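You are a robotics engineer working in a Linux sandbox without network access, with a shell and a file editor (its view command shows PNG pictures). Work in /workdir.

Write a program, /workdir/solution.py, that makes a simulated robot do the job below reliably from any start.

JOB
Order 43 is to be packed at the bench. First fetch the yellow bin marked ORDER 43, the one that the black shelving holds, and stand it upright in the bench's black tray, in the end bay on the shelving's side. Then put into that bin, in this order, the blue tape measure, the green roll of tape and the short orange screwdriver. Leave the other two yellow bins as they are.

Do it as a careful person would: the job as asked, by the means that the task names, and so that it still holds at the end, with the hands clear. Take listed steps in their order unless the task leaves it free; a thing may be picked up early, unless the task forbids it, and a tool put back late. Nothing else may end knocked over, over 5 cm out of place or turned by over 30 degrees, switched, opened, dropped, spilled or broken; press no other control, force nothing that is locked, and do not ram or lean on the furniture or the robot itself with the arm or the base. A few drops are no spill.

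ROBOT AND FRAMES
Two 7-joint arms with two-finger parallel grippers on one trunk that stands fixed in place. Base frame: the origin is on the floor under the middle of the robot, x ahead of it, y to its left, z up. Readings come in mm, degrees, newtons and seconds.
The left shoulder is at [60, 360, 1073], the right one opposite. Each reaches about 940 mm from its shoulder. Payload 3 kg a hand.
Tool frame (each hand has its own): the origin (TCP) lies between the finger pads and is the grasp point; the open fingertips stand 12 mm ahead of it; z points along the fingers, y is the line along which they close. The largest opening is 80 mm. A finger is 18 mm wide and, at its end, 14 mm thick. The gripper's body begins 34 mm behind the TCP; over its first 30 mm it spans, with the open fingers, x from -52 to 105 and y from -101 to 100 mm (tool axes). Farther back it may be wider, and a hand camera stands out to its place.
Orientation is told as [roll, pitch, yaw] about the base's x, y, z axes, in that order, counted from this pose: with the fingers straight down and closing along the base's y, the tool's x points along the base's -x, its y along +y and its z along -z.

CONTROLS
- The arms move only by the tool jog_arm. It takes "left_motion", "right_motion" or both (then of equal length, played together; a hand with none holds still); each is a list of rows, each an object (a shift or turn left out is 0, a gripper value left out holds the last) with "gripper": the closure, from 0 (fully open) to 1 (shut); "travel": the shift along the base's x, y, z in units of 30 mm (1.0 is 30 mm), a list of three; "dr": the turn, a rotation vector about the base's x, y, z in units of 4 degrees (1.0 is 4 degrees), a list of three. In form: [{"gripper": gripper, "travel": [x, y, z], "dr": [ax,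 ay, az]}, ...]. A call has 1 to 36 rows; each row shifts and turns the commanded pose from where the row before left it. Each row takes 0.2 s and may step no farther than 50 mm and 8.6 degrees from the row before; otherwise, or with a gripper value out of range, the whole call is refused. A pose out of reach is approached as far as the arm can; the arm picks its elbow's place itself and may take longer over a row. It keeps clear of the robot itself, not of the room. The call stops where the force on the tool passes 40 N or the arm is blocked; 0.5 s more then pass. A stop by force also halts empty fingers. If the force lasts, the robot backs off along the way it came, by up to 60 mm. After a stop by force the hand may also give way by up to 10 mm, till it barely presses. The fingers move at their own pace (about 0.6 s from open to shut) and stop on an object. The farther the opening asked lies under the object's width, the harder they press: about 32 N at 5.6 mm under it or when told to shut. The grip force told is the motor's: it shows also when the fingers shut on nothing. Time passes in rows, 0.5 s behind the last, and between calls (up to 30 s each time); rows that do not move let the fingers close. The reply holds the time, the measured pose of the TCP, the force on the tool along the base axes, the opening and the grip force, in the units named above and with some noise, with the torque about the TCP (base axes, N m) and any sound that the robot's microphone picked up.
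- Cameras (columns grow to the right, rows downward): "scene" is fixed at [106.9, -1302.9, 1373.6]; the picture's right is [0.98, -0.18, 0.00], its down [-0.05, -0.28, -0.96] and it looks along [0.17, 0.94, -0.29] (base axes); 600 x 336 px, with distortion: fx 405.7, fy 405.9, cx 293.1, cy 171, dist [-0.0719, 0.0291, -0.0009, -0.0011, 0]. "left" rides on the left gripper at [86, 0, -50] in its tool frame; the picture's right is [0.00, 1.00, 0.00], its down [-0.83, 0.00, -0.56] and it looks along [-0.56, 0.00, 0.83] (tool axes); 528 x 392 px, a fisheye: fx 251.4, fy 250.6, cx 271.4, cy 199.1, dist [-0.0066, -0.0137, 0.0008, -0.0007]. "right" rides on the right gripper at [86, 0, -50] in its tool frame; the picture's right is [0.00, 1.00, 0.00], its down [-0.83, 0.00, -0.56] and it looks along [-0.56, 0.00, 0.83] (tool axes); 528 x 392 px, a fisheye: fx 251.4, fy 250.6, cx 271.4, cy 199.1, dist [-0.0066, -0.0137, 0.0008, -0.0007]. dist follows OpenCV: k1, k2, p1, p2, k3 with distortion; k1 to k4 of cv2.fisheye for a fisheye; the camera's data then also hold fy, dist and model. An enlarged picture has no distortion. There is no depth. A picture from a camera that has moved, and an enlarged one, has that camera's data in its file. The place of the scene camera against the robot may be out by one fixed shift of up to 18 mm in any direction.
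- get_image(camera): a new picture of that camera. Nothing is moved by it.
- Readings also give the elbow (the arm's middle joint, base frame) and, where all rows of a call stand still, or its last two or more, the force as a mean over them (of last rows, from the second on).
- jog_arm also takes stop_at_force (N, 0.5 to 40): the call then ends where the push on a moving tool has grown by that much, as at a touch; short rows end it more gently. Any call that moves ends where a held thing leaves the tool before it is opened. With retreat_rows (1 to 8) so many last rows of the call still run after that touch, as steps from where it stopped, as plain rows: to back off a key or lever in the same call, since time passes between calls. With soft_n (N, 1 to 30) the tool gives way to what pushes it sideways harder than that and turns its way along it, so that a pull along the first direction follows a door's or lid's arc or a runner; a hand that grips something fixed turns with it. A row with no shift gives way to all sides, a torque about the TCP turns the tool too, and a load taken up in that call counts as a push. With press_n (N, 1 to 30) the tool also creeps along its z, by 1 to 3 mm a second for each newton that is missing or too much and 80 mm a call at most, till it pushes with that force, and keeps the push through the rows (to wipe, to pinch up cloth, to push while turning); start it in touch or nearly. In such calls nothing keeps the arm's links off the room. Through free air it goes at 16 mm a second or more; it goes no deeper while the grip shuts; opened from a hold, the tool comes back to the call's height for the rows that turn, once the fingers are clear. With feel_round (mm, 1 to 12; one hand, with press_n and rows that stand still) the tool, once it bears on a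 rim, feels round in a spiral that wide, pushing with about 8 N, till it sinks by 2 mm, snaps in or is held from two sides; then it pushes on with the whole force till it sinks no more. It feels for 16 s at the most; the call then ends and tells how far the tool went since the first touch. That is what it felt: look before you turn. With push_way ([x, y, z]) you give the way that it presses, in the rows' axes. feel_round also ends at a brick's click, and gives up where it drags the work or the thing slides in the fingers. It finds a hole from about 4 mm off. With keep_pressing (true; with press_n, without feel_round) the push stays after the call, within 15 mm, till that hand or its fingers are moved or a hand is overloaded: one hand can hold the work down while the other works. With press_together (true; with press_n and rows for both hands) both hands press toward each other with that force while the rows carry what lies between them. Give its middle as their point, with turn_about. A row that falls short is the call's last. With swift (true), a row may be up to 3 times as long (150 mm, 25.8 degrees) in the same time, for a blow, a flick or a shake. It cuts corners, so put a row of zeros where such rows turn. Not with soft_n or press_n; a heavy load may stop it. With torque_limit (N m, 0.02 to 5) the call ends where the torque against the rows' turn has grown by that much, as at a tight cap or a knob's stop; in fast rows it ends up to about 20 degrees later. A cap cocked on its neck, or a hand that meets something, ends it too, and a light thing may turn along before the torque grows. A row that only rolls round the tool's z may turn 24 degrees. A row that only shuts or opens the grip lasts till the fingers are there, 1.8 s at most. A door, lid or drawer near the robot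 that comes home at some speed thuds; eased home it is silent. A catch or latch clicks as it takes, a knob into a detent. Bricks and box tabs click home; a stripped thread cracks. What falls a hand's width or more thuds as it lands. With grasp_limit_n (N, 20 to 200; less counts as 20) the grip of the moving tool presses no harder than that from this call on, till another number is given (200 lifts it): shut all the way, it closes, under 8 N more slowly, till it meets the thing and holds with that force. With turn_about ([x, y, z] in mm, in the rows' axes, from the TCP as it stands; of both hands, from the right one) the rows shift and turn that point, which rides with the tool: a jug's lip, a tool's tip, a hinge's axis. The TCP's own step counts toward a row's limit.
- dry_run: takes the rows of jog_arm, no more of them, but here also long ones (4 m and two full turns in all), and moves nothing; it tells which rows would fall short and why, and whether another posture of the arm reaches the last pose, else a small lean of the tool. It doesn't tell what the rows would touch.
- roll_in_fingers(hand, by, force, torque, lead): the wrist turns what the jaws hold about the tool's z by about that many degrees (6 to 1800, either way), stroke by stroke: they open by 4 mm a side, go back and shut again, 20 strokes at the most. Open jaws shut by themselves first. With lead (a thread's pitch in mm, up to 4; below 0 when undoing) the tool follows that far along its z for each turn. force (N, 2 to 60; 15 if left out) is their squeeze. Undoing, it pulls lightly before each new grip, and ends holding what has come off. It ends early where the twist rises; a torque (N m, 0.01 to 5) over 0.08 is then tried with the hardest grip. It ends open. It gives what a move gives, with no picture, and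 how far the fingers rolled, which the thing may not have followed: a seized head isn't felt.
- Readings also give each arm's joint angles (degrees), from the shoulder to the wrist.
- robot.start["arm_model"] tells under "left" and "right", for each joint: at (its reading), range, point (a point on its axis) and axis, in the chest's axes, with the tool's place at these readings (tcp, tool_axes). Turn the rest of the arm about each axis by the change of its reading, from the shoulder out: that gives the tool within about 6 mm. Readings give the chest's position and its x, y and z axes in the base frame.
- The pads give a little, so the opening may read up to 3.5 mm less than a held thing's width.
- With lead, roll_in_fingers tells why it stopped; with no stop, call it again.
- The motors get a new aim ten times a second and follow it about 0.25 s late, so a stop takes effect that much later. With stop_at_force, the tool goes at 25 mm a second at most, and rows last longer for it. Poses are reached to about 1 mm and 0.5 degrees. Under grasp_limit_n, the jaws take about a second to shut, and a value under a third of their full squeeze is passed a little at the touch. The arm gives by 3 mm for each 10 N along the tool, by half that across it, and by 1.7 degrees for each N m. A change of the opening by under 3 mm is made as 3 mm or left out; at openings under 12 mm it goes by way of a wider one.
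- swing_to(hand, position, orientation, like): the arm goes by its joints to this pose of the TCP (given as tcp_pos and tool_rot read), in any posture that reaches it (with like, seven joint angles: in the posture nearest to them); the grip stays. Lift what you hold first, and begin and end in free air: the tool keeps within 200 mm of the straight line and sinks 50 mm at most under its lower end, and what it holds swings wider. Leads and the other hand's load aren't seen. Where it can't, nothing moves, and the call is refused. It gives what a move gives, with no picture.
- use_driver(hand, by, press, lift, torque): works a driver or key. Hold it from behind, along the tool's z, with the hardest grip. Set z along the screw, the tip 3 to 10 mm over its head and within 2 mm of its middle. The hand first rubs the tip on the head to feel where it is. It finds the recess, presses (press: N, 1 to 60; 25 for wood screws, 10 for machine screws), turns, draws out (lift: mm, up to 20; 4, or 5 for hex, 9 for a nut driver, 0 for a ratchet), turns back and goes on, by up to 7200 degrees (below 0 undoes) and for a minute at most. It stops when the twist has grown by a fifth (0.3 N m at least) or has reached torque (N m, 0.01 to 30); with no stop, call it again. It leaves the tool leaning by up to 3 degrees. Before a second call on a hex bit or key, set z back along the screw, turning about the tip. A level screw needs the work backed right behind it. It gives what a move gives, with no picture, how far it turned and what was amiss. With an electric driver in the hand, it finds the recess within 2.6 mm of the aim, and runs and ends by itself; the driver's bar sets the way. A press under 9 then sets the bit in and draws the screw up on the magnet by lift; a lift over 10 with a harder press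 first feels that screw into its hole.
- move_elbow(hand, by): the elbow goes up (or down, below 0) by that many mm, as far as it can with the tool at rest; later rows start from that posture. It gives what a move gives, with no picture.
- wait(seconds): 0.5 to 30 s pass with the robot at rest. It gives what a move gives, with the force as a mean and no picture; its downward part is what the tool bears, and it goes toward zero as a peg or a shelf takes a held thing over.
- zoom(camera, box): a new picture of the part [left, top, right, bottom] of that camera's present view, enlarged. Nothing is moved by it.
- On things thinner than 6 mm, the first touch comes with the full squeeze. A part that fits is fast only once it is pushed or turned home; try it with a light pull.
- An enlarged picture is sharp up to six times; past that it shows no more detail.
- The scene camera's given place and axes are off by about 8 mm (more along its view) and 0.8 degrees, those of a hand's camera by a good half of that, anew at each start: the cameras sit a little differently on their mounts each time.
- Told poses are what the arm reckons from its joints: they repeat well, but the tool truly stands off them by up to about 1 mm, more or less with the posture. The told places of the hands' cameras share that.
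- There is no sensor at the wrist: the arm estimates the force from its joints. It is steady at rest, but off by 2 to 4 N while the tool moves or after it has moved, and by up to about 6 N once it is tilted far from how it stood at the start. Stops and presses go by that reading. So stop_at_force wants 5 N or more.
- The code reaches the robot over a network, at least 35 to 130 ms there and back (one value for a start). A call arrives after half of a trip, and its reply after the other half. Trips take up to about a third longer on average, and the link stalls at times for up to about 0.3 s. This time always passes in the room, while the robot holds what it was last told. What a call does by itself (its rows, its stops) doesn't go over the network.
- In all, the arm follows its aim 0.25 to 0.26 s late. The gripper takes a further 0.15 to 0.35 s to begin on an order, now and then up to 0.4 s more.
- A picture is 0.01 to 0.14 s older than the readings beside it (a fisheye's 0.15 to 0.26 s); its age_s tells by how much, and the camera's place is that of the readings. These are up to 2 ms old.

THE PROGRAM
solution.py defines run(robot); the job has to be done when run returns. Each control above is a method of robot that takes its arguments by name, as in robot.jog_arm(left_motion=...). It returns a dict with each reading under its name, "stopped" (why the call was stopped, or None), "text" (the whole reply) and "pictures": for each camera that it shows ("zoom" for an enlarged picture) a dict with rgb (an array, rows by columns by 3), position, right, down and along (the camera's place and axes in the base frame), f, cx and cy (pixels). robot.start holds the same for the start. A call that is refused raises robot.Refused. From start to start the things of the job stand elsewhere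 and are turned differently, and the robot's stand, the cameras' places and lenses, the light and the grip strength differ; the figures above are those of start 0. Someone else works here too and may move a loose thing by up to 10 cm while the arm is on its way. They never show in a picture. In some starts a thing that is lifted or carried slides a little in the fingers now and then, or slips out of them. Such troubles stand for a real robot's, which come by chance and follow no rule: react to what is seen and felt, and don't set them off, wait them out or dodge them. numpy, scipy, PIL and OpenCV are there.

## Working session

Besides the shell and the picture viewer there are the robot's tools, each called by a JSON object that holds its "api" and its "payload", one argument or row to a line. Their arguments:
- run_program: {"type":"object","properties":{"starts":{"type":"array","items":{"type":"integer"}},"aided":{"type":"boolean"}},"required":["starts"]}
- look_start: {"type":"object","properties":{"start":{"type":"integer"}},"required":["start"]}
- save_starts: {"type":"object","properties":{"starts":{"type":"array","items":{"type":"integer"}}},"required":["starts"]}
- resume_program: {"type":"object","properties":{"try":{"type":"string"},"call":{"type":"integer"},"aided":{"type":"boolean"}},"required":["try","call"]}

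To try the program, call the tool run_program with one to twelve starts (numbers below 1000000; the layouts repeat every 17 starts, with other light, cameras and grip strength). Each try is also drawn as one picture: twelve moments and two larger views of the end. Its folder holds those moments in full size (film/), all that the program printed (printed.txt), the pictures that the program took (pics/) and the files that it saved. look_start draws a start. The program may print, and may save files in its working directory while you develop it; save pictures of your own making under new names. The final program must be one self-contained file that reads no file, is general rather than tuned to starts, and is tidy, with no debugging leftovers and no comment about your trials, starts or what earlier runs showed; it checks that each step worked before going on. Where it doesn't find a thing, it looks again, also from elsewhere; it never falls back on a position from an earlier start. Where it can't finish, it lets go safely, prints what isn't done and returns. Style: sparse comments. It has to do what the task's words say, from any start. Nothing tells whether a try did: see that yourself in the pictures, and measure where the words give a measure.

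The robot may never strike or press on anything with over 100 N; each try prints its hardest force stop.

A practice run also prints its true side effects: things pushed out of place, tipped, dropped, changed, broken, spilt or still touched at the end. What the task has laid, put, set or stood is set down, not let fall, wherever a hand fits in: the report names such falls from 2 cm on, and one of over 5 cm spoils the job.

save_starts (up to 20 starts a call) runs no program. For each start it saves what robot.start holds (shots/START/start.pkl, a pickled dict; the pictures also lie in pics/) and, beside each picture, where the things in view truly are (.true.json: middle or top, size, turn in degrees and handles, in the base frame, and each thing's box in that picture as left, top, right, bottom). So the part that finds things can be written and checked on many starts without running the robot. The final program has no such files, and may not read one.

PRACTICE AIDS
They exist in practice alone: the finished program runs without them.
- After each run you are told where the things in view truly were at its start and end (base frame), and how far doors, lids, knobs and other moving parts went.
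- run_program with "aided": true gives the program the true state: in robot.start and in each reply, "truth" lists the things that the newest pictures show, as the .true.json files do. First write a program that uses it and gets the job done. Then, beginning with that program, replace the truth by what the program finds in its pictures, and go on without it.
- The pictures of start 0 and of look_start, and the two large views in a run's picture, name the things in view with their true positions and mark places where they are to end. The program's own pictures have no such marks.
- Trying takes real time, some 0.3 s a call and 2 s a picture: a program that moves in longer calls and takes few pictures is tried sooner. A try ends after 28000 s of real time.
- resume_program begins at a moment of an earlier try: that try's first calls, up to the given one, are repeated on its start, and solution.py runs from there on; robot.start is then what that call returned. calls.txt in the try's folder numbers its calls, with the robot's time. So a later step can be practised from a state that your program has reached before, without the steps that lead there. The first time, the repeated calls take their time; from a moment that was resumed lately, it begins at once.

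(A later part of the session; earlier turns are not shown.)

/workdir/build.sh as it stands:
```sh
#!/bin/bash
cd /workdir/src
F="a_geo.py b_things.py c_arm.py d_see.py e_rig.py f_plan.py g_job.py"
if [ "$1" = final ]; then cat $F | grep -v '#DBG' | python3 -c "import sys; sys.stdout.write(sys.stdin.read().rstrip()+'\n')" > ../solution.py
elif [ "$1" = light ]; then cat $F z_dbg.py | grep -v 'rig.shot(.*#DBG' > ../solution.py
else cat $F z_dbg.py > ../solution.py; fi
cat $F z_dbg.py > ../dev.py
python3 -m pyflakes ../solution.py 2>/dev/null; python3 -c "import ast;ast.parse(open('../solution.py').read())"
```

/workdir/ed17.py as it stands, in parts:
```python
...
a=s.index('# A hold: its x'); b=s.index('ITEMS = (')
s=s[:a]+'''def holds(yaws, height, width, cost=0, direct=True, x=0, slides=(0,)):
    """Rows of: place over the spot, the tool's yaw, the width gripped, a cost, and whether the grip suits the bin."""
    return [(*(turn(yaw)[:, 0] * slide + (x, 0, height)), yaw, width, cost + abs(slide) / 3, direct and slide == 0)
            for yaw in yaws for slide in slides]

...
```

```bash
cd /workdir; ./build.sh final; diff final_v2.py solution.py; awk 'length>120' solution.py | wc -l; grep -ci "dbg\|truth\|open(" solution.py; cp solution.py final_v3.py; rm -rf src_v7; cp -r src src_v7
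```

```text
125c125
<     slots: tuple = ()   # to be tried in turn: a place along the bin, and how early it may touch there
---
>     slots: tuple = ()   # to be tried in turn: a place along the bin, a height to rest on, how early it may touch
193c193
<     slots=((75, 30), (68, 30), (62, 45)), pitches=(5, 15, 25))
---
>     slots=((75, 0, 30), (68, 0, 30), (62, 0, 45)), pitches=(5, 15, 25))
200c200
<     slots=((-9, 9), (60, 45), (-9, 45), (25, 80)), seat=(-4, 0, 9), pitches=(-15, 10, 35))
---
>     slots=((-9, 0, 9), (61, 20, 25), (-9, 0, 45), (25, 0, 80)), seat=(-4, 0, 9), pitches=(-15, 10, 35))
208c208
<     slots=((-9, 25), (60, 30), (-9, 45), (25, 80)), pitches=(-15, 10, 25))
---
>     slots=((-9, 0, 25), (60, 0, 30), (-9, 0, 45), (25, 0, 80)), pitches=(-15, 10, 25))
875c875
<     def drop(self, item, pick, slot, berth=0.):
---
>     def drop(self, item, pick, slot, base=0., berth=0.):
884c884
<         gap = (load[..., 2] - load[..., 3]).min(-1) - T[2, 3] - BIN_FLOOR
---
>         gap = (load[..., 2] - load[..., 3]).min(-1) - T[2, 3] - BIN_FLOOR - base
894c894
<         return shifted(goals[best], inward + (BIN_TOP + 35 - gap[best]) * UP), goals[best], -gap[best]
---
>         return shifted(goals[best], inward + (BIN_TOP + 35 - base - gap[best]) * UP), goals[best], -gap[best]
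1249c1249
<         for slot, early in item.slots:
---
>         for slot, base, early in item.slots:
1251c1251
<             above, goal, touch = cell.drop(item, pick, slot, berth)
---
>             above, goal, touch = cell.drop(item, pick, slot, base, berth)
0
0
```

{"api": "run_program", "payload": {
  "starts": [5124,5125,5126,5127,5128,5129,5130,5131,5132,5133,5134,5135]
}}

```text
start 5124: the program ran to its end; ended at 289 s after 149 calls; force stops 0; side effects: none; picture: runs/061_start5124/film.png
truly, at the start (base frame, mm): parts bin middle [170.0, -783.0, 1061.0], turned -179.0 degrees; right tray bay top [483.0, -256.0, 814.0], turned -90.0 degrees; tape measure middle [681.0, -127.0, 861.0], turned 40.0 degrees; yellow bin top [170.0, -769.0, 1002.0], turned -179.0 degrees; insulating tape middle [725.0, 10.0, 835.0], turned 47.0 degrees; stubby screwdriver middle [911.0, -83.0, 842.0], turned -16.0 degrees
truly, at the end (base frame, mm): parts bin middle [483.0, -256.0, 877.0], turned 90.0 degrees; right tray bay top [483.0, -256.0, 814.0], turned -90.0 degrees; tape measure middle [406.0, -274.0, 851.0], turned 89.0 degrees; yellow bin top [497.0, -256.0, 818.0], turned 90.0 degrees; insulating tape middle [489.0, -281.0, 827.0], turned -1.0 degrees; stubby screwdriver middle [491.0, -263.0, 853.0], turned 88.0 degrees
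truly, parts that move: clamp lever turns from 0 (shut) to 75 (open) degrees: 0 at the start, 0 to 0 on the way, 0 at the end; tablet holder slides from 0 (shut) to 60 (open) mm: -0 at the start, -0 to -0 on the way, -0 at the end
Order 43 is packed.

start 5125: the program ran to its end; ended at 469 s after 257 calls; force stops 0; side effects: none; picture: runs/061_start5125/film.png
truly, at the start (base frame, mm): parts bin middle [120.0, -833.0, 1061.0], turned -179.0 degrees; right tray bay top [433.0, -306.0, 814.0], turned -90.0 degrees; tape measure middle [801.0, -51.0, 859.0], turned -85.0 degrees; insulating tape middle [667.0, 98.0, 835.0], turned 62.0 degrees; stubby screwdriver middle [870.0, 24.0, 842.0], turned -116.0 degrees
truly, at the end (base frame, mm): parts bin middle [434.0, -307.0, 877.0], turned 90.0 degrees; right tray bay top [433.0, -306.0, 814.0], turned -90.0 degrees; tape measure middle [359.0, -306.0, 852.0], turned -86.0 degrees; yellow bin top [448.0, -307.0, 818.0], turned 90.0 degrees; insulating tape middle [443.0, -331.0, 827.0], turned 103.0 degrees; stubby screwdriver middle [443.0, -317.0, 849.0], turned 89.0 degrees
truly, parts that move: tare key slides from 0 (shut) to 2 (open) mm: -0 at the start, -0 to -0 on the way, -0 at the end; clamp lever turns from 0 (shut) to 75 (open) degrees: 0 at the start, 0 to 0 on the way, 0 at the end; tablet holder slides from 0 (shut) to 60 (open) mm: -0 at the start, -0 to -0 on the way, -0 at the end; remote power key slides from 0 (shut) to 2 (open) mm: -0 at the start, -0 to -0 on the way, -0 at the end; down key slides from 0 (shut) to 2 (open) mm: -0 at the start, -0 to -0 on the way, -0 at the end; lift key slides from 0 (shut) to 2 (open) mm: -0 at the start, -0 to -0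 on the way, -0 at the end
Order 43 is packed.

start 5126: the program ran to its end; ended at 381 s after 194 calls; force stops 0; side effects: none; picture: runs/061_start5126/film.png
truly, at the start (base frame, mm): parts bin middle [120.0, -833.0, 1061.0], turned -179.0 degrees; right tray bay top [433.0, -306.0, 814.0], turned -90.0 degrees; tape measure middle [843.0, -157.0, 859.0], turned 104.0 degrees; insulating tape middle [690.0, -61.0, 835.0], turned -9.0 degrees; stubby screwdriver middle [882.0, 35.0, 842.0], turned -110.0 degrees
truly, at the end (base frame, mm): parts bin middle [434.0, -304.0, 877.0], turned 90.0 degrees; right tray bay top [433.0, -306.0, 814.0], turned -90.0 degrees; tape measure middle [359.0, -325.0, 851.0], turned 90.0 degrees; yellow bin top [447.0, -304.0, 818.0], turned 90.0 degrees; insulating tape middle [443.0, -329.0, 827.0], turned -36.0 degrees; stubby screwdriver middle [444.0, -314.0, 852.0], turned 92.0 degrees
truly, parts that move: tare key slides from 0 (shut) to 2 (open) mm: -0 at the start, -0 to -0 on the way, -0 at the end; clamp lever turns from 0 (shut) to 75 (open) degrees: 0 at the start, 0 to 0 on the way, 0 at the end; tablet holder slides from 0 (shut) to 60 (open) mm: -0 at the start, -0 to -0 on the way, -0 at the end
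Order 43 is packed.

start 5127: the program ran to its end; ended at 290 s after 150 calls; force stops 0; side effects: none; picture: runs/061_start5127/film.png
truly, at the start (base frame, mm): parts bin middle [120.0, -833.0, 1061.0], turned -179.0 degrees; right tray bay top [433.0, -306.0, 814.0], turned -90.0 degrees; tape measure middle [698.0, -236.0, 859.0], turned -84.0 degrees; insulating tape middle [665.0, 45.0, 835.0], turned 119.0 degrees; stubby screwdriver middle [887.0, -19.0, 842.0], turned 58.0 degrees
truly, at the end (base frame, mm): parts bin middle [432.0, -301.0, 877.0], turned 90.0 degrees; right tray bay top [433.0, -306.0, 814.0], turned -90.0 degrees; tape measure middle [356.0, -321.0, 851.0], turned 90.0 degrees; yellow bin top [446.0, -301.0, 818.0], turned 90.0 degrees; insulating tape middle [441.0, -324.0, 827.0], turned 75.0 degrees; stubby screwdriver middle [442.0, -310.0, 849.0], turned 87.0 degrees; tare key middle [272.0, 550.0, 869.0], slid to -0.0 (shut 0.0, open 2.0)
truly, parts that move: tare key slides from 0 (shut) to 2 (open) mm: -0 at the start, -0 to -0 on the way, -0 at the end; clamp lever turns from 0 (shut) to 75 (open) degrees: 0 at the start, 0 to 0 on the way, 0 at the end; tablet holder slides from 0 (shut) to 60 (open) mm: -0 at the start, -0 to -0 on the way, -0 at the end
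Order 43 is packed.

start 5128: the program ran to its end; ended at 331 s after 180 calls; force stops 0; side effects: none; picture: runs/061_start5128/film.png
truly, at the start (base frame, mm): parts bin middle [120.0, -833.0, 1061.0], turned -179.0 degrees; right tray bay top [433.0, -306.0, 814.0], turned -90.0 degrees; tape measure middle [728.0, -198.0, 859.0], turned -177.0 degrees; yellow bin top [120.0, -819.0, 1002.0], turned -179.0 degrees; insulating tape middle [692.0, 29.0, 835.0], turned 5.0 degrees; stubby screwdriver middle [861.0, 45.0, 842.0], turned 141.0 degrees
truly, at the end (base frame, mm): parts bin middle [432.0, -306.0, 877.0], turned 90.0 degrees; right tray bay top [433.0, -306.0, 814.0], turned -90.0 degrees; tape measure middle [357.0, -326.0, 851.0], turned -90.0 degrees; yellow bin top [446.0, -306.0, 818.0], turned 90.0 degrees; insulating tape middle [440.0, -330.0, 827.0], turned -45.0 degrees; stubby screwdriver middle [441.0, -313.0, 853.0], turned 93.0 degrees
truly, parts that move: tare key slides from 0 (shut) to 2 (open) mm: -0 at the start, -0 to -0 on the way, -0 at the end; clamp lever turns from 0 (shut) to 75 (open) degrees: 0 at the start, 0 to 0 on the way, 0 at the end; tablet holder slides from 0 (shut) to 60 (open) mm: -0 at the start, -0 to -0 on the way, -0 at the end; remote power key slides from 0 (shut) to 2 (open) mm: -0 at the start, -0 to -0 on the way, -0 at the end
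Order 43 is packed.

start 5129: the program ran to its end; ended at 295 s after 156 calls; force stops 0; side effects: none; picture: runs/061_start5129/film.png
truly, at the start (base frame, mm): parts bin middle [120.0, -833.0, 1061.0], turned -179.0 degrees; right tray bay top [433.0, -306.0, 814.0], turned -90.0 degrees; tape measure middle [856.0, -219.0, 859.0], turned 92.0 degrees; insulating tape middle [867.0, 23.0, 835.0], turned -178.0 degrees; stubby screwdriver middle [697.0, -58.0, 842.0], turned 60.0 degrees
truly, at the end (base frame, mm): parts bin middle [432.0, -306.0, 877.0], turned 90.0 degrees; right tray bay top [433.0, -306.0, 814.0], turned -90.0 degrees; tape measure middle [356.0, -328.0, 851.0], turned 90.0 degrees; yellow bin top [445.0, -306.0, 818.0], turned 90.0 degrees; insulating tape middle [440.0, -330.0, 827.0], turned 76.0 degrees; stubby screwdriver middle [439.0, -316.0, 851.0], turned 93.0 degrees; tare key middle [272.0, 550.0, 869.0], slid to -0.0 (shut 0.0, open 2.0)
truly, parts that move: tare key slides from 0 (shut) to 2 (open) mm: -0 at the start, -0 to -0 on the way, -0 at the end; clamp lever turns from 0 (shut) to 75 (open) degrees: 0 at the start, 0 to 0 on the way, 0 at the end; tablet holder slides from 0 (shut) to 60 (open) mm: -0 at the start, -0 to -0 on the way, -0 at the end
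Order 43 is packed.

start 5130: the program ran to its end; ended at 373 s after 196 calls; force stops 0; side effects: none; picture: runs/061_start5130/film.png
truly, at the start (base frame, mm): parts bin middle [120.0, -783.0, 1061.0], turned -179.0 degrees; right tray bay top [433.0, -256.0, 814.0], turned -90.0 degrees; tape measure middle [709.0, -161.0, 859.0], turned 28.0 degrees; insulating tape middle [839.0, 179.0, 835.0], turned 117.0 degrees; stubby screwdriver middle [898.0, 23.0, 842.0], turned 156.0 degrees
truly, at the end (base frame, mm): parts bin middle [434.0, -257.0, 877.0], turned 90.0 degrees; right tray bay top [433.0, -256.0, 814.0], turned -90.0 degrees; tape measure middle [359.0, -279.0, 851.0], turned 89.0 degrees; yellow bin top [447.0, -257.0, 818.0], turned 90.0 degrees; insulating tape middle [442.0, -285.0, 827.0], turned -10.0 degrees; stubby screwdriver middle [443.0, -268.0, 853.0], turned 91.0 degrees
truly, parts that move: clamp lever turns from 0 (shut) to 75 (open) degrees: 0 at the start, 0 to 0 on the way, 0 at the end; tablet holder slides from 0 (shut) to 60 (open) mm: -0 at the start, -0 to -0 on the way, -0 at the end
Order 43 is packed.

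start 5131: the program ran to its end; ended at 263 s after 145 calls; force stops 0; side effects: none; picture: runs/061_start5131/film.png
truly, at the start (base frame, mm): parts bin middle [120.0, -833.0, 1061.0], turned -179.0 degrees; right tray bay top [433.0, -306.0, 814.0], turned -90.0 degrees; tape measure middle [755.0, -7.0, 859.0], turned 28.0 degrees; insulating tape middle [868.0, -71.0, 835.0], turned -98.0 degrees; stubby screwdriver middle [747.0, -80.0, 842.0], turned -6.0 degrees
truly, at the end (base frame, mm): parts bin middle [434.0, -304.0, 877.0], turned 90.0 degrees; right tray bay top [433.0, -306.0, 814.0], turned -90.0 degrees; tape measure middle [360.0, -321.0, 851.0], turned -90.0 degrees; yellow bin top [447.0, -304.0, 818.0], turned 90.0 degrees; insulating tape middle [443.0, -327.0, 827.0], turned -179.0 degrees; stubby screwdriver middle [443.0, -314.0, 849.0], turned 90.0 degrees; tare key middle [273.0, 550.0, 869.0], slid to -0.0 (shut 0.0, open 2.0)
truly, parts that move: tare key slides from 0 (shut) to 2 (open) mm: -0 at the start, -0 to -0 on the way, -0 at the end; clamp lever turns from 0 (shut) to 75 (open) degrees: 0 at the start, 0 to 0 on the way, 0 at the end; tablet holder slides from 0 (shut) to 60 (open) mm: -0 at the start, -0 to -0 on the way, -0 at the end
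Order 43 is packed.

start 5132: the program ran to its end; ended at 293 s after 151 calls; force stops 0; side effects: none; picture: runs/061_start5132/film.png
truly, at the start (base frame, mm): parts bin middle [120.0, -833.0, 1061.0], turned -179.0 degrees; right tray bay top [433.0, -306.0, 814.0], turned -90.0 degrees; tape measure middle [631.0, -190.0, 861.0], turned -148.0 degrees; insulating tape middle [677.0, -27.0, 835.0], turned -33.0 degrees; stubby screwdriver middle [863.0, -83.0, 842.0], turned 120.0 degrees
truly, at the end (base frame, mm): parts bin middle [432.0, -303.0, 877.0], turned 90.0 degrees; right tray bay top [433.0, -306.0, 814.0], turned -90.0 degrees; tape measure middle [357.0, -322.0, 851.0], turned -89.0 degrees; yellow bin top [446.0, -303.0, 818.0], turned 90.0 degrees; insulating tape middle [440.0, -327.0, 827.0], turned -64.0 degrees; stubby screwdriver middle [439.0, -314.0, 849.0], turned 94.0 degrees; tare key middle [272.0, 550.0, 869.0], slid to -0.0 (shut 0.0, open 2.0)
truly, parts that move: tare key slides from 0 (shut) to 2 (open) mm: -0 at the start, -0 to -0 on the way, -0 at the end; clamp lever turns from 0 (shut) to 75 (open) degrees: 0 at the start, 0 to 0 on the way, 0 at the end; tablet holder slides from 0 (shut) to 60 (open) mm: -0 at the start, -0 to -0 on the way, -0 at the end
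Order 43 is packed.

start 5133: the program ran to its end; ended at 469 s after 259 calls; force stops 0; side effects: none; picture: runs/061_start5133/film.png
truly, at the start (base frame, mm): parts bin middle [170.0, -783.0, 1061.0], turned -179.0 degrees; right tray bay top [483.0, -256.0, 814.0], turned -90.0 degrees; tape measure middle [687.0, -150.0, 859.0], turned 103.0 degrees; yellow bin top [170.0, -769.0, 1002.0], turned -179.0 degrees; insulating tape middle [882.0, 179.0, 835.0], turned 3.0 degrees; stubby screwdriver middle [681.0, -3.0, 842.0], turned 98.0 degrees
truly, at the end (base frame, mm): parts bin middle [482.0, -253.0, 877.0], turned 90.0 degrees; right tray bay top [483.0, -256.0, 814.0], turned -90.0 degrees; tape measure middle [424.0, -272.0, 834.0], turned -179.0 degrees; yellow bin top [496.0, -253.0, 818.0], turned 90.0 degrees; insulating tape middle [419.0, -271.0, 859.0], turned -122.0 degrees; stubby screwdriver middle [498.0, -263.0, 830.0], turned 81.0 degrees
truly, parts that move: clamp lever turns from 0 (shut) to 75 (open) degrees: 0 at the start, 0 to 0 on the way, 0 at the end; tablet holder slides from 0 (shut) to 60 (open) mm: -0 at the start, -0 to -0 on the way, -0 at the end
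Order 43 is packed.

start 5134: the program ran to its end; ended at 349 s after 187 calls; force stops 0; side effects: none; picture: runs/061_start5134/film.png
truly, at the start (base frame, mm): parts bin middle [170.0, -783.0, 1061.0], turned -179.0 degrees; right tray bay top [483.0, -256.0, 814.0], turned -90.0 degrees; tape measure middle [889.0, -117.0, 859.0], turned 85.0 degrees; yellow bin top [170.0, -769.0, 1002.0], turned -179.0 degrees; insulating tape middle [837.0, 17.0, 835.0], turned -8.0 degrees; stubby screwdriver middle [721.0, 172.0, 842.0], turned -127.0 degrees
truly, at the end (base frame, mm): parts bin middle [483.0, -256.0, 877.0], turned 90.0 degrees; right tray bay top [483.0, -256.0, 814.0], turned -90.0 degrees; tape measure middle [409.0, -276.0, 851.0], turned -90.0 degrees; yellow bin top [496.0, -256.0, 818.0], turned 90.0 degrees; insulating tape middle [492.0, -280.0, 827.0], turned -122.0 degrees; stubby screwdriver middle [492.0, -266.0, 849.0], turned 89.0 degrees
truly, parts that move: clamp lever turns from 0 (shut) to 75 (open) degrees: 0 at the start, 0 to 0 on the way, 0 at the end; tablet holder slides from 0 (shut) to 60 (open) mm: -0 at the start, -0 to -0 on the way, -0 at the end; remote power key slides from 0 (shut) to 2 (open) mm: -0 at the start, -0 to -0 on the way, -0 at the end
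Order 43 is packed.

start 5135: the program ran to its end; ended at 307 s after 159 calls; force stops 0; side effects: none; picture: runs/061_start5135/film.png
truly, at the start (base frame, mm): parts bin middle [170.0, -783.0, 1061.0], turned -179.0 degrees; right tray bay top [483.0, -256.0, 814.0], turned -90.0 degrees; tape measure middle [906.0, -148.0, 859.0], turned 177.0 degrees; yellow bin top [170.0, -769.0, 1002.0], turned -179.0 degrees; insulating tape middle [816.0, -205.0, 835.0], turned 103.0 degrees; stubby screwdriver middle [730.0, -87.0, 842.0], turned -109.0 degrees
truly, at the end (base frame, mm): parts bin middle [483.0, -258.0, 877.0], turned 90.0 degrees; right tray bay top [483.0, -256.0, 814.0], turned -90.0 degrees; tape measure middle [409.0, -282.0, 851.0], turned 90.0 degrees; yellow bin top [497.0, -258.0, 818.0], turned 90.0 degrees; insulating tape middle [492.0, -286.0, 827.0], turned -128.0 degrees; stubby screwdriver middle [492.0, -267.0, 854.0], turned 91.0 degrees
truly, parts that move: clamp lever turns from 0 (shut) to 75 (open) degrees: 0 at the start, 0 to 0 on the way, 0 at the end; tablet holder slides from 0 (shut) to 60 (open) mm: -0 at the start, -0 to -0 on the way, -0 at the end
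Order 43 is packed.
```

```bash
cd /workdir; grep -il "left the tool\|stopped" runs/061_*/calls.txt; head -3 runs/061_start5125/calls.txt; cat > sheet2.py <<'E'
import sys,glob,json
from PIL import Image, ImageDraw
rows=[]
for n in sys.argv[1:]:
    fs=[f for f in sorted(glob.glob(f'runs/061_start{n}/pics/*.png')) if 'scene' not in f][8:]
    rows.append((n,fs))
w,h,C=176,131,11
R=sum((len(fs)+C-1)//C for _,fs in rows)
o=Image.new('RGB',(w*C,h*R+8*len(rows)),'white'); y=0
for n,fs in rows:
    for i,f in enumerate(fs):
        m=Image.open(f).resize((w,h),Image.LANCZOS); ImageDraw.Draw(m).text((1,1),n[2:]+' '+f.split('/')[-1][:5],fill='cyan'); o.paste(m,((i%C)*w,y+(i//C)*h))
    y+=(len(fs)+C-1)//C*h+8
o.save('pics/a.png'); print(o.size)
E
python3 sheet2.py 5125 5133 5126
```

```text
1 3.9 s jog_arm
2 4.7 s jog_arm
3 6.2 s swing_to
(1936, 1334)
```

View /workdir/pics/a.png

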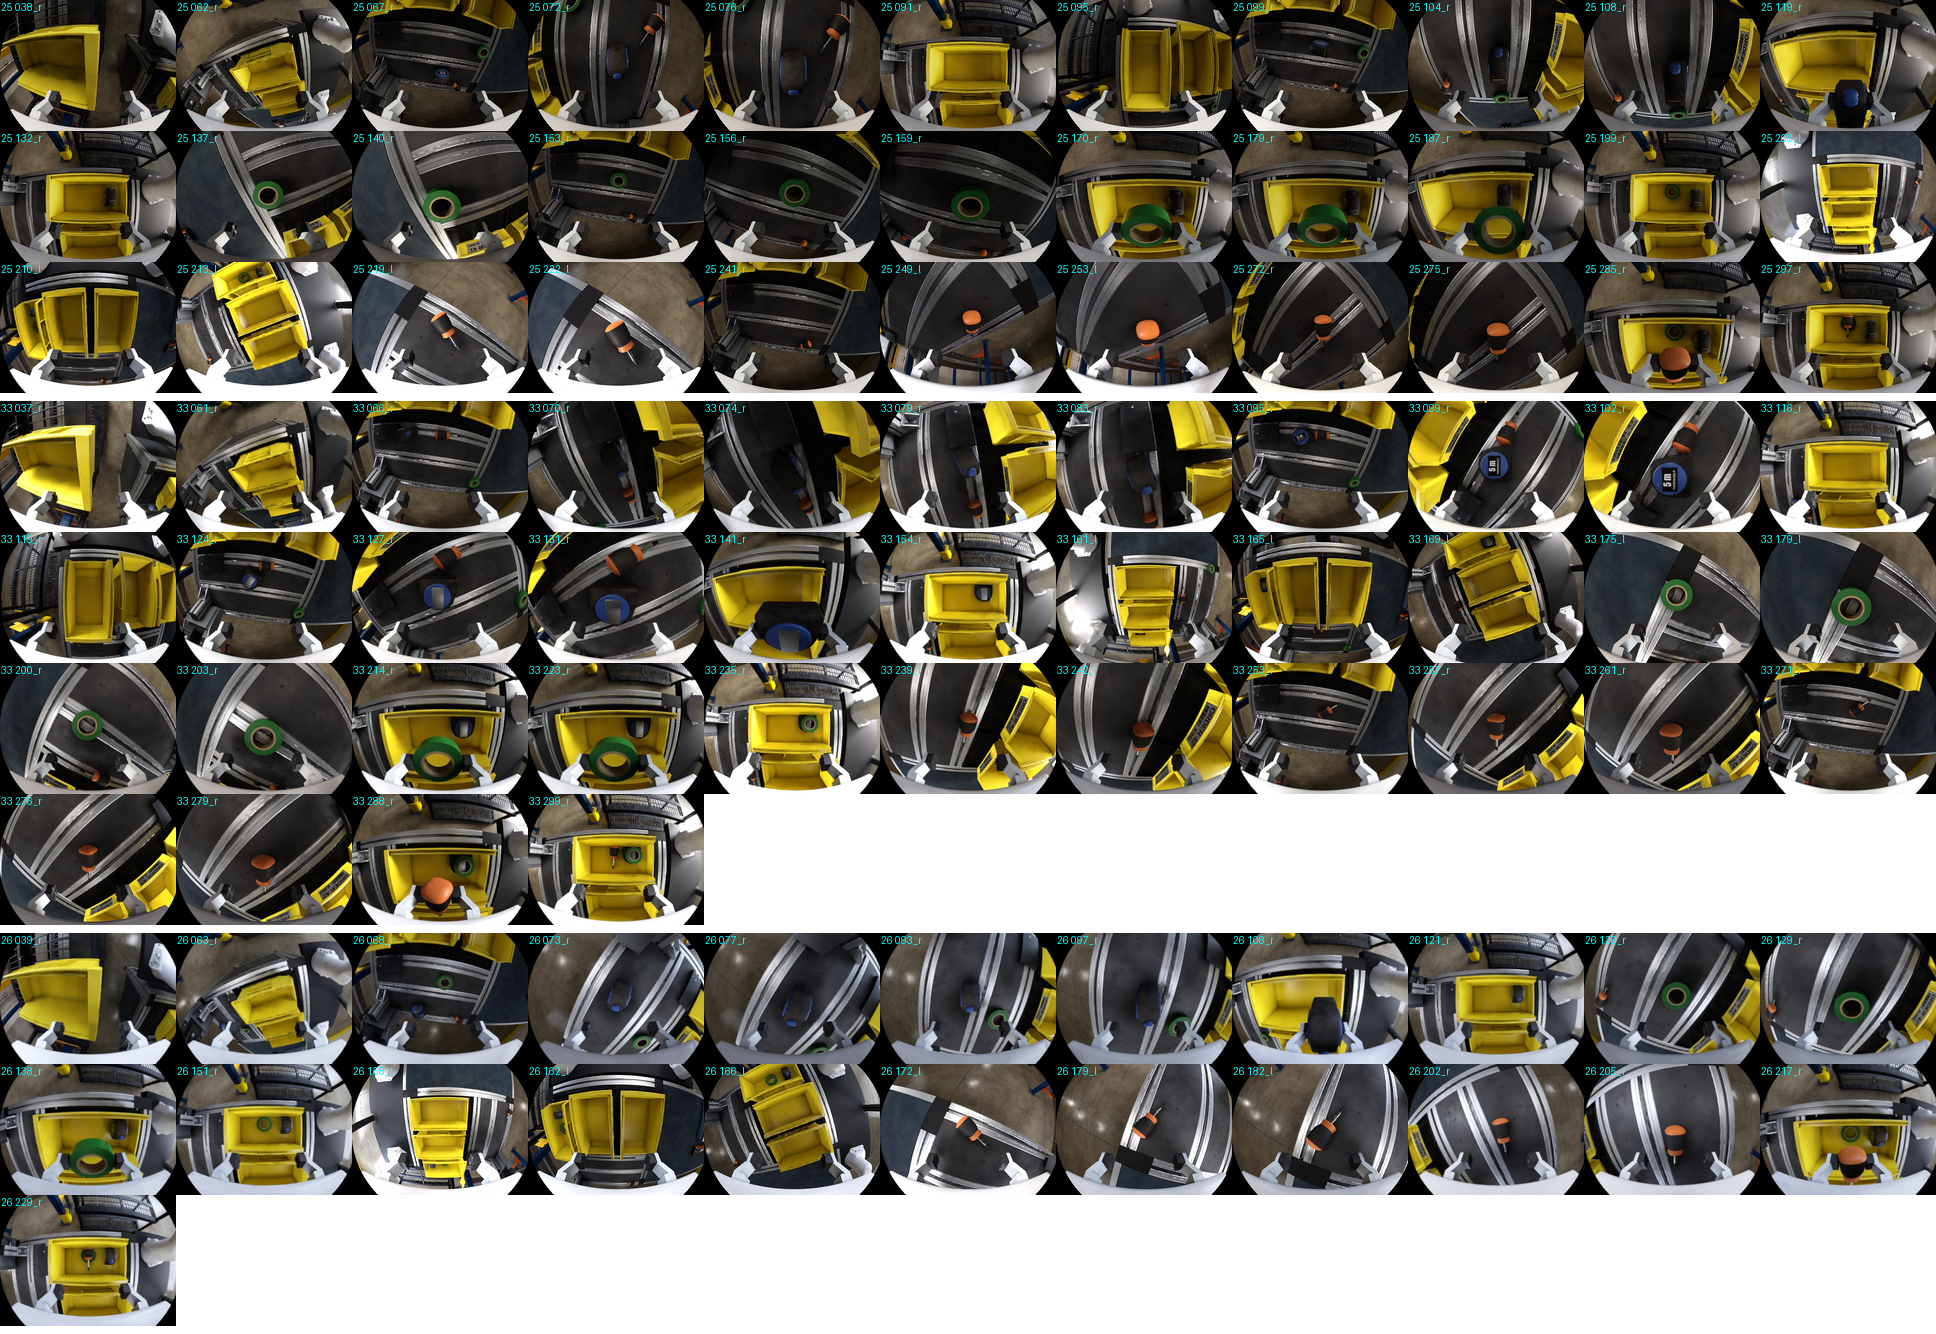

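```bash
cd /workdir; python3 sheet2.py 5124 5127 5128 5129 5130; cp pics/a.png pics/b.png; python3 sheet2.py 5131 5132 5134 5135; cmp solution.py final_v3.py && echo final
```

```text
(1936, 1350)
(1936, 1080)
final
```

View /workdir/pics/b.png

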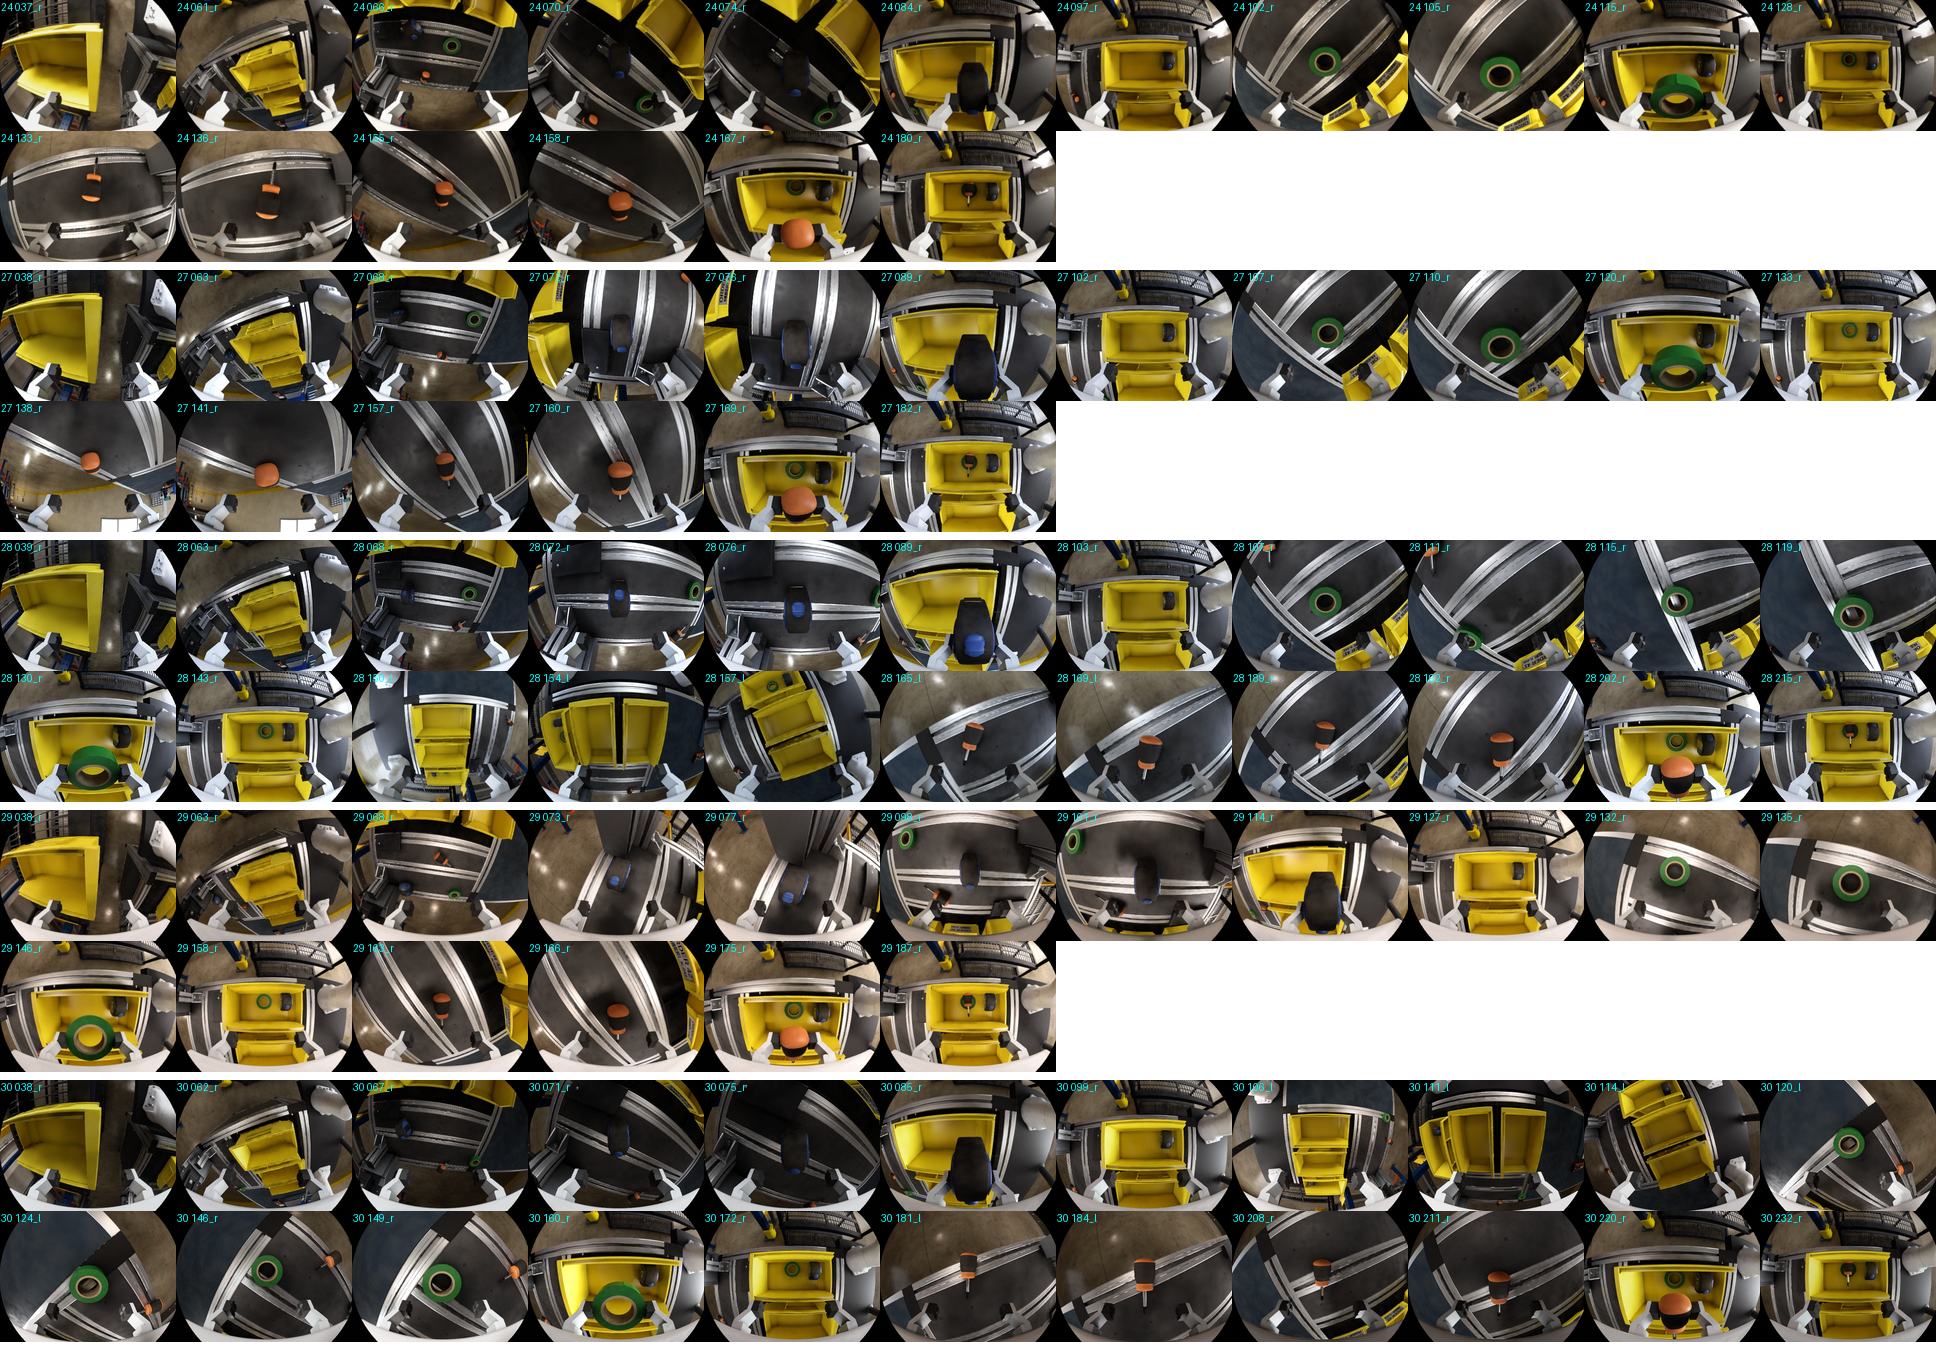

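View /workdir/pics/a.png

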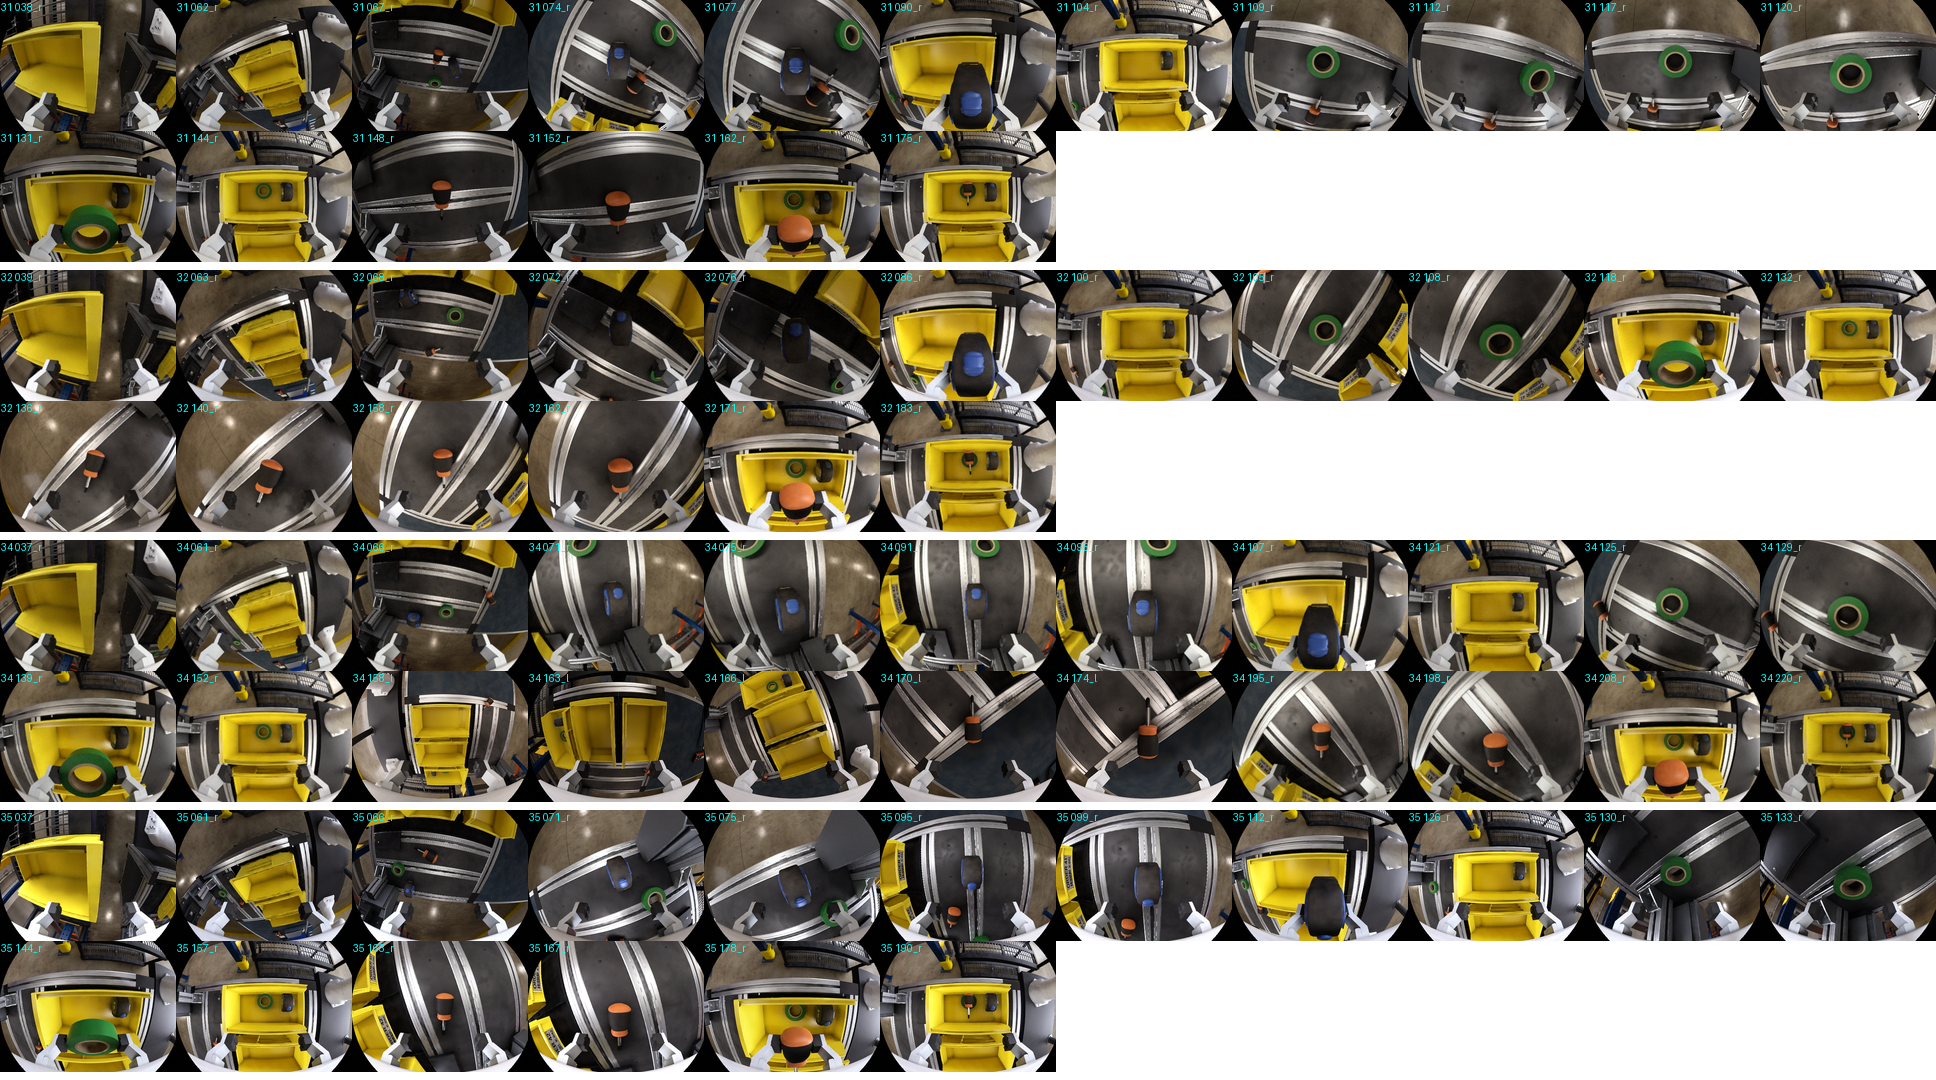

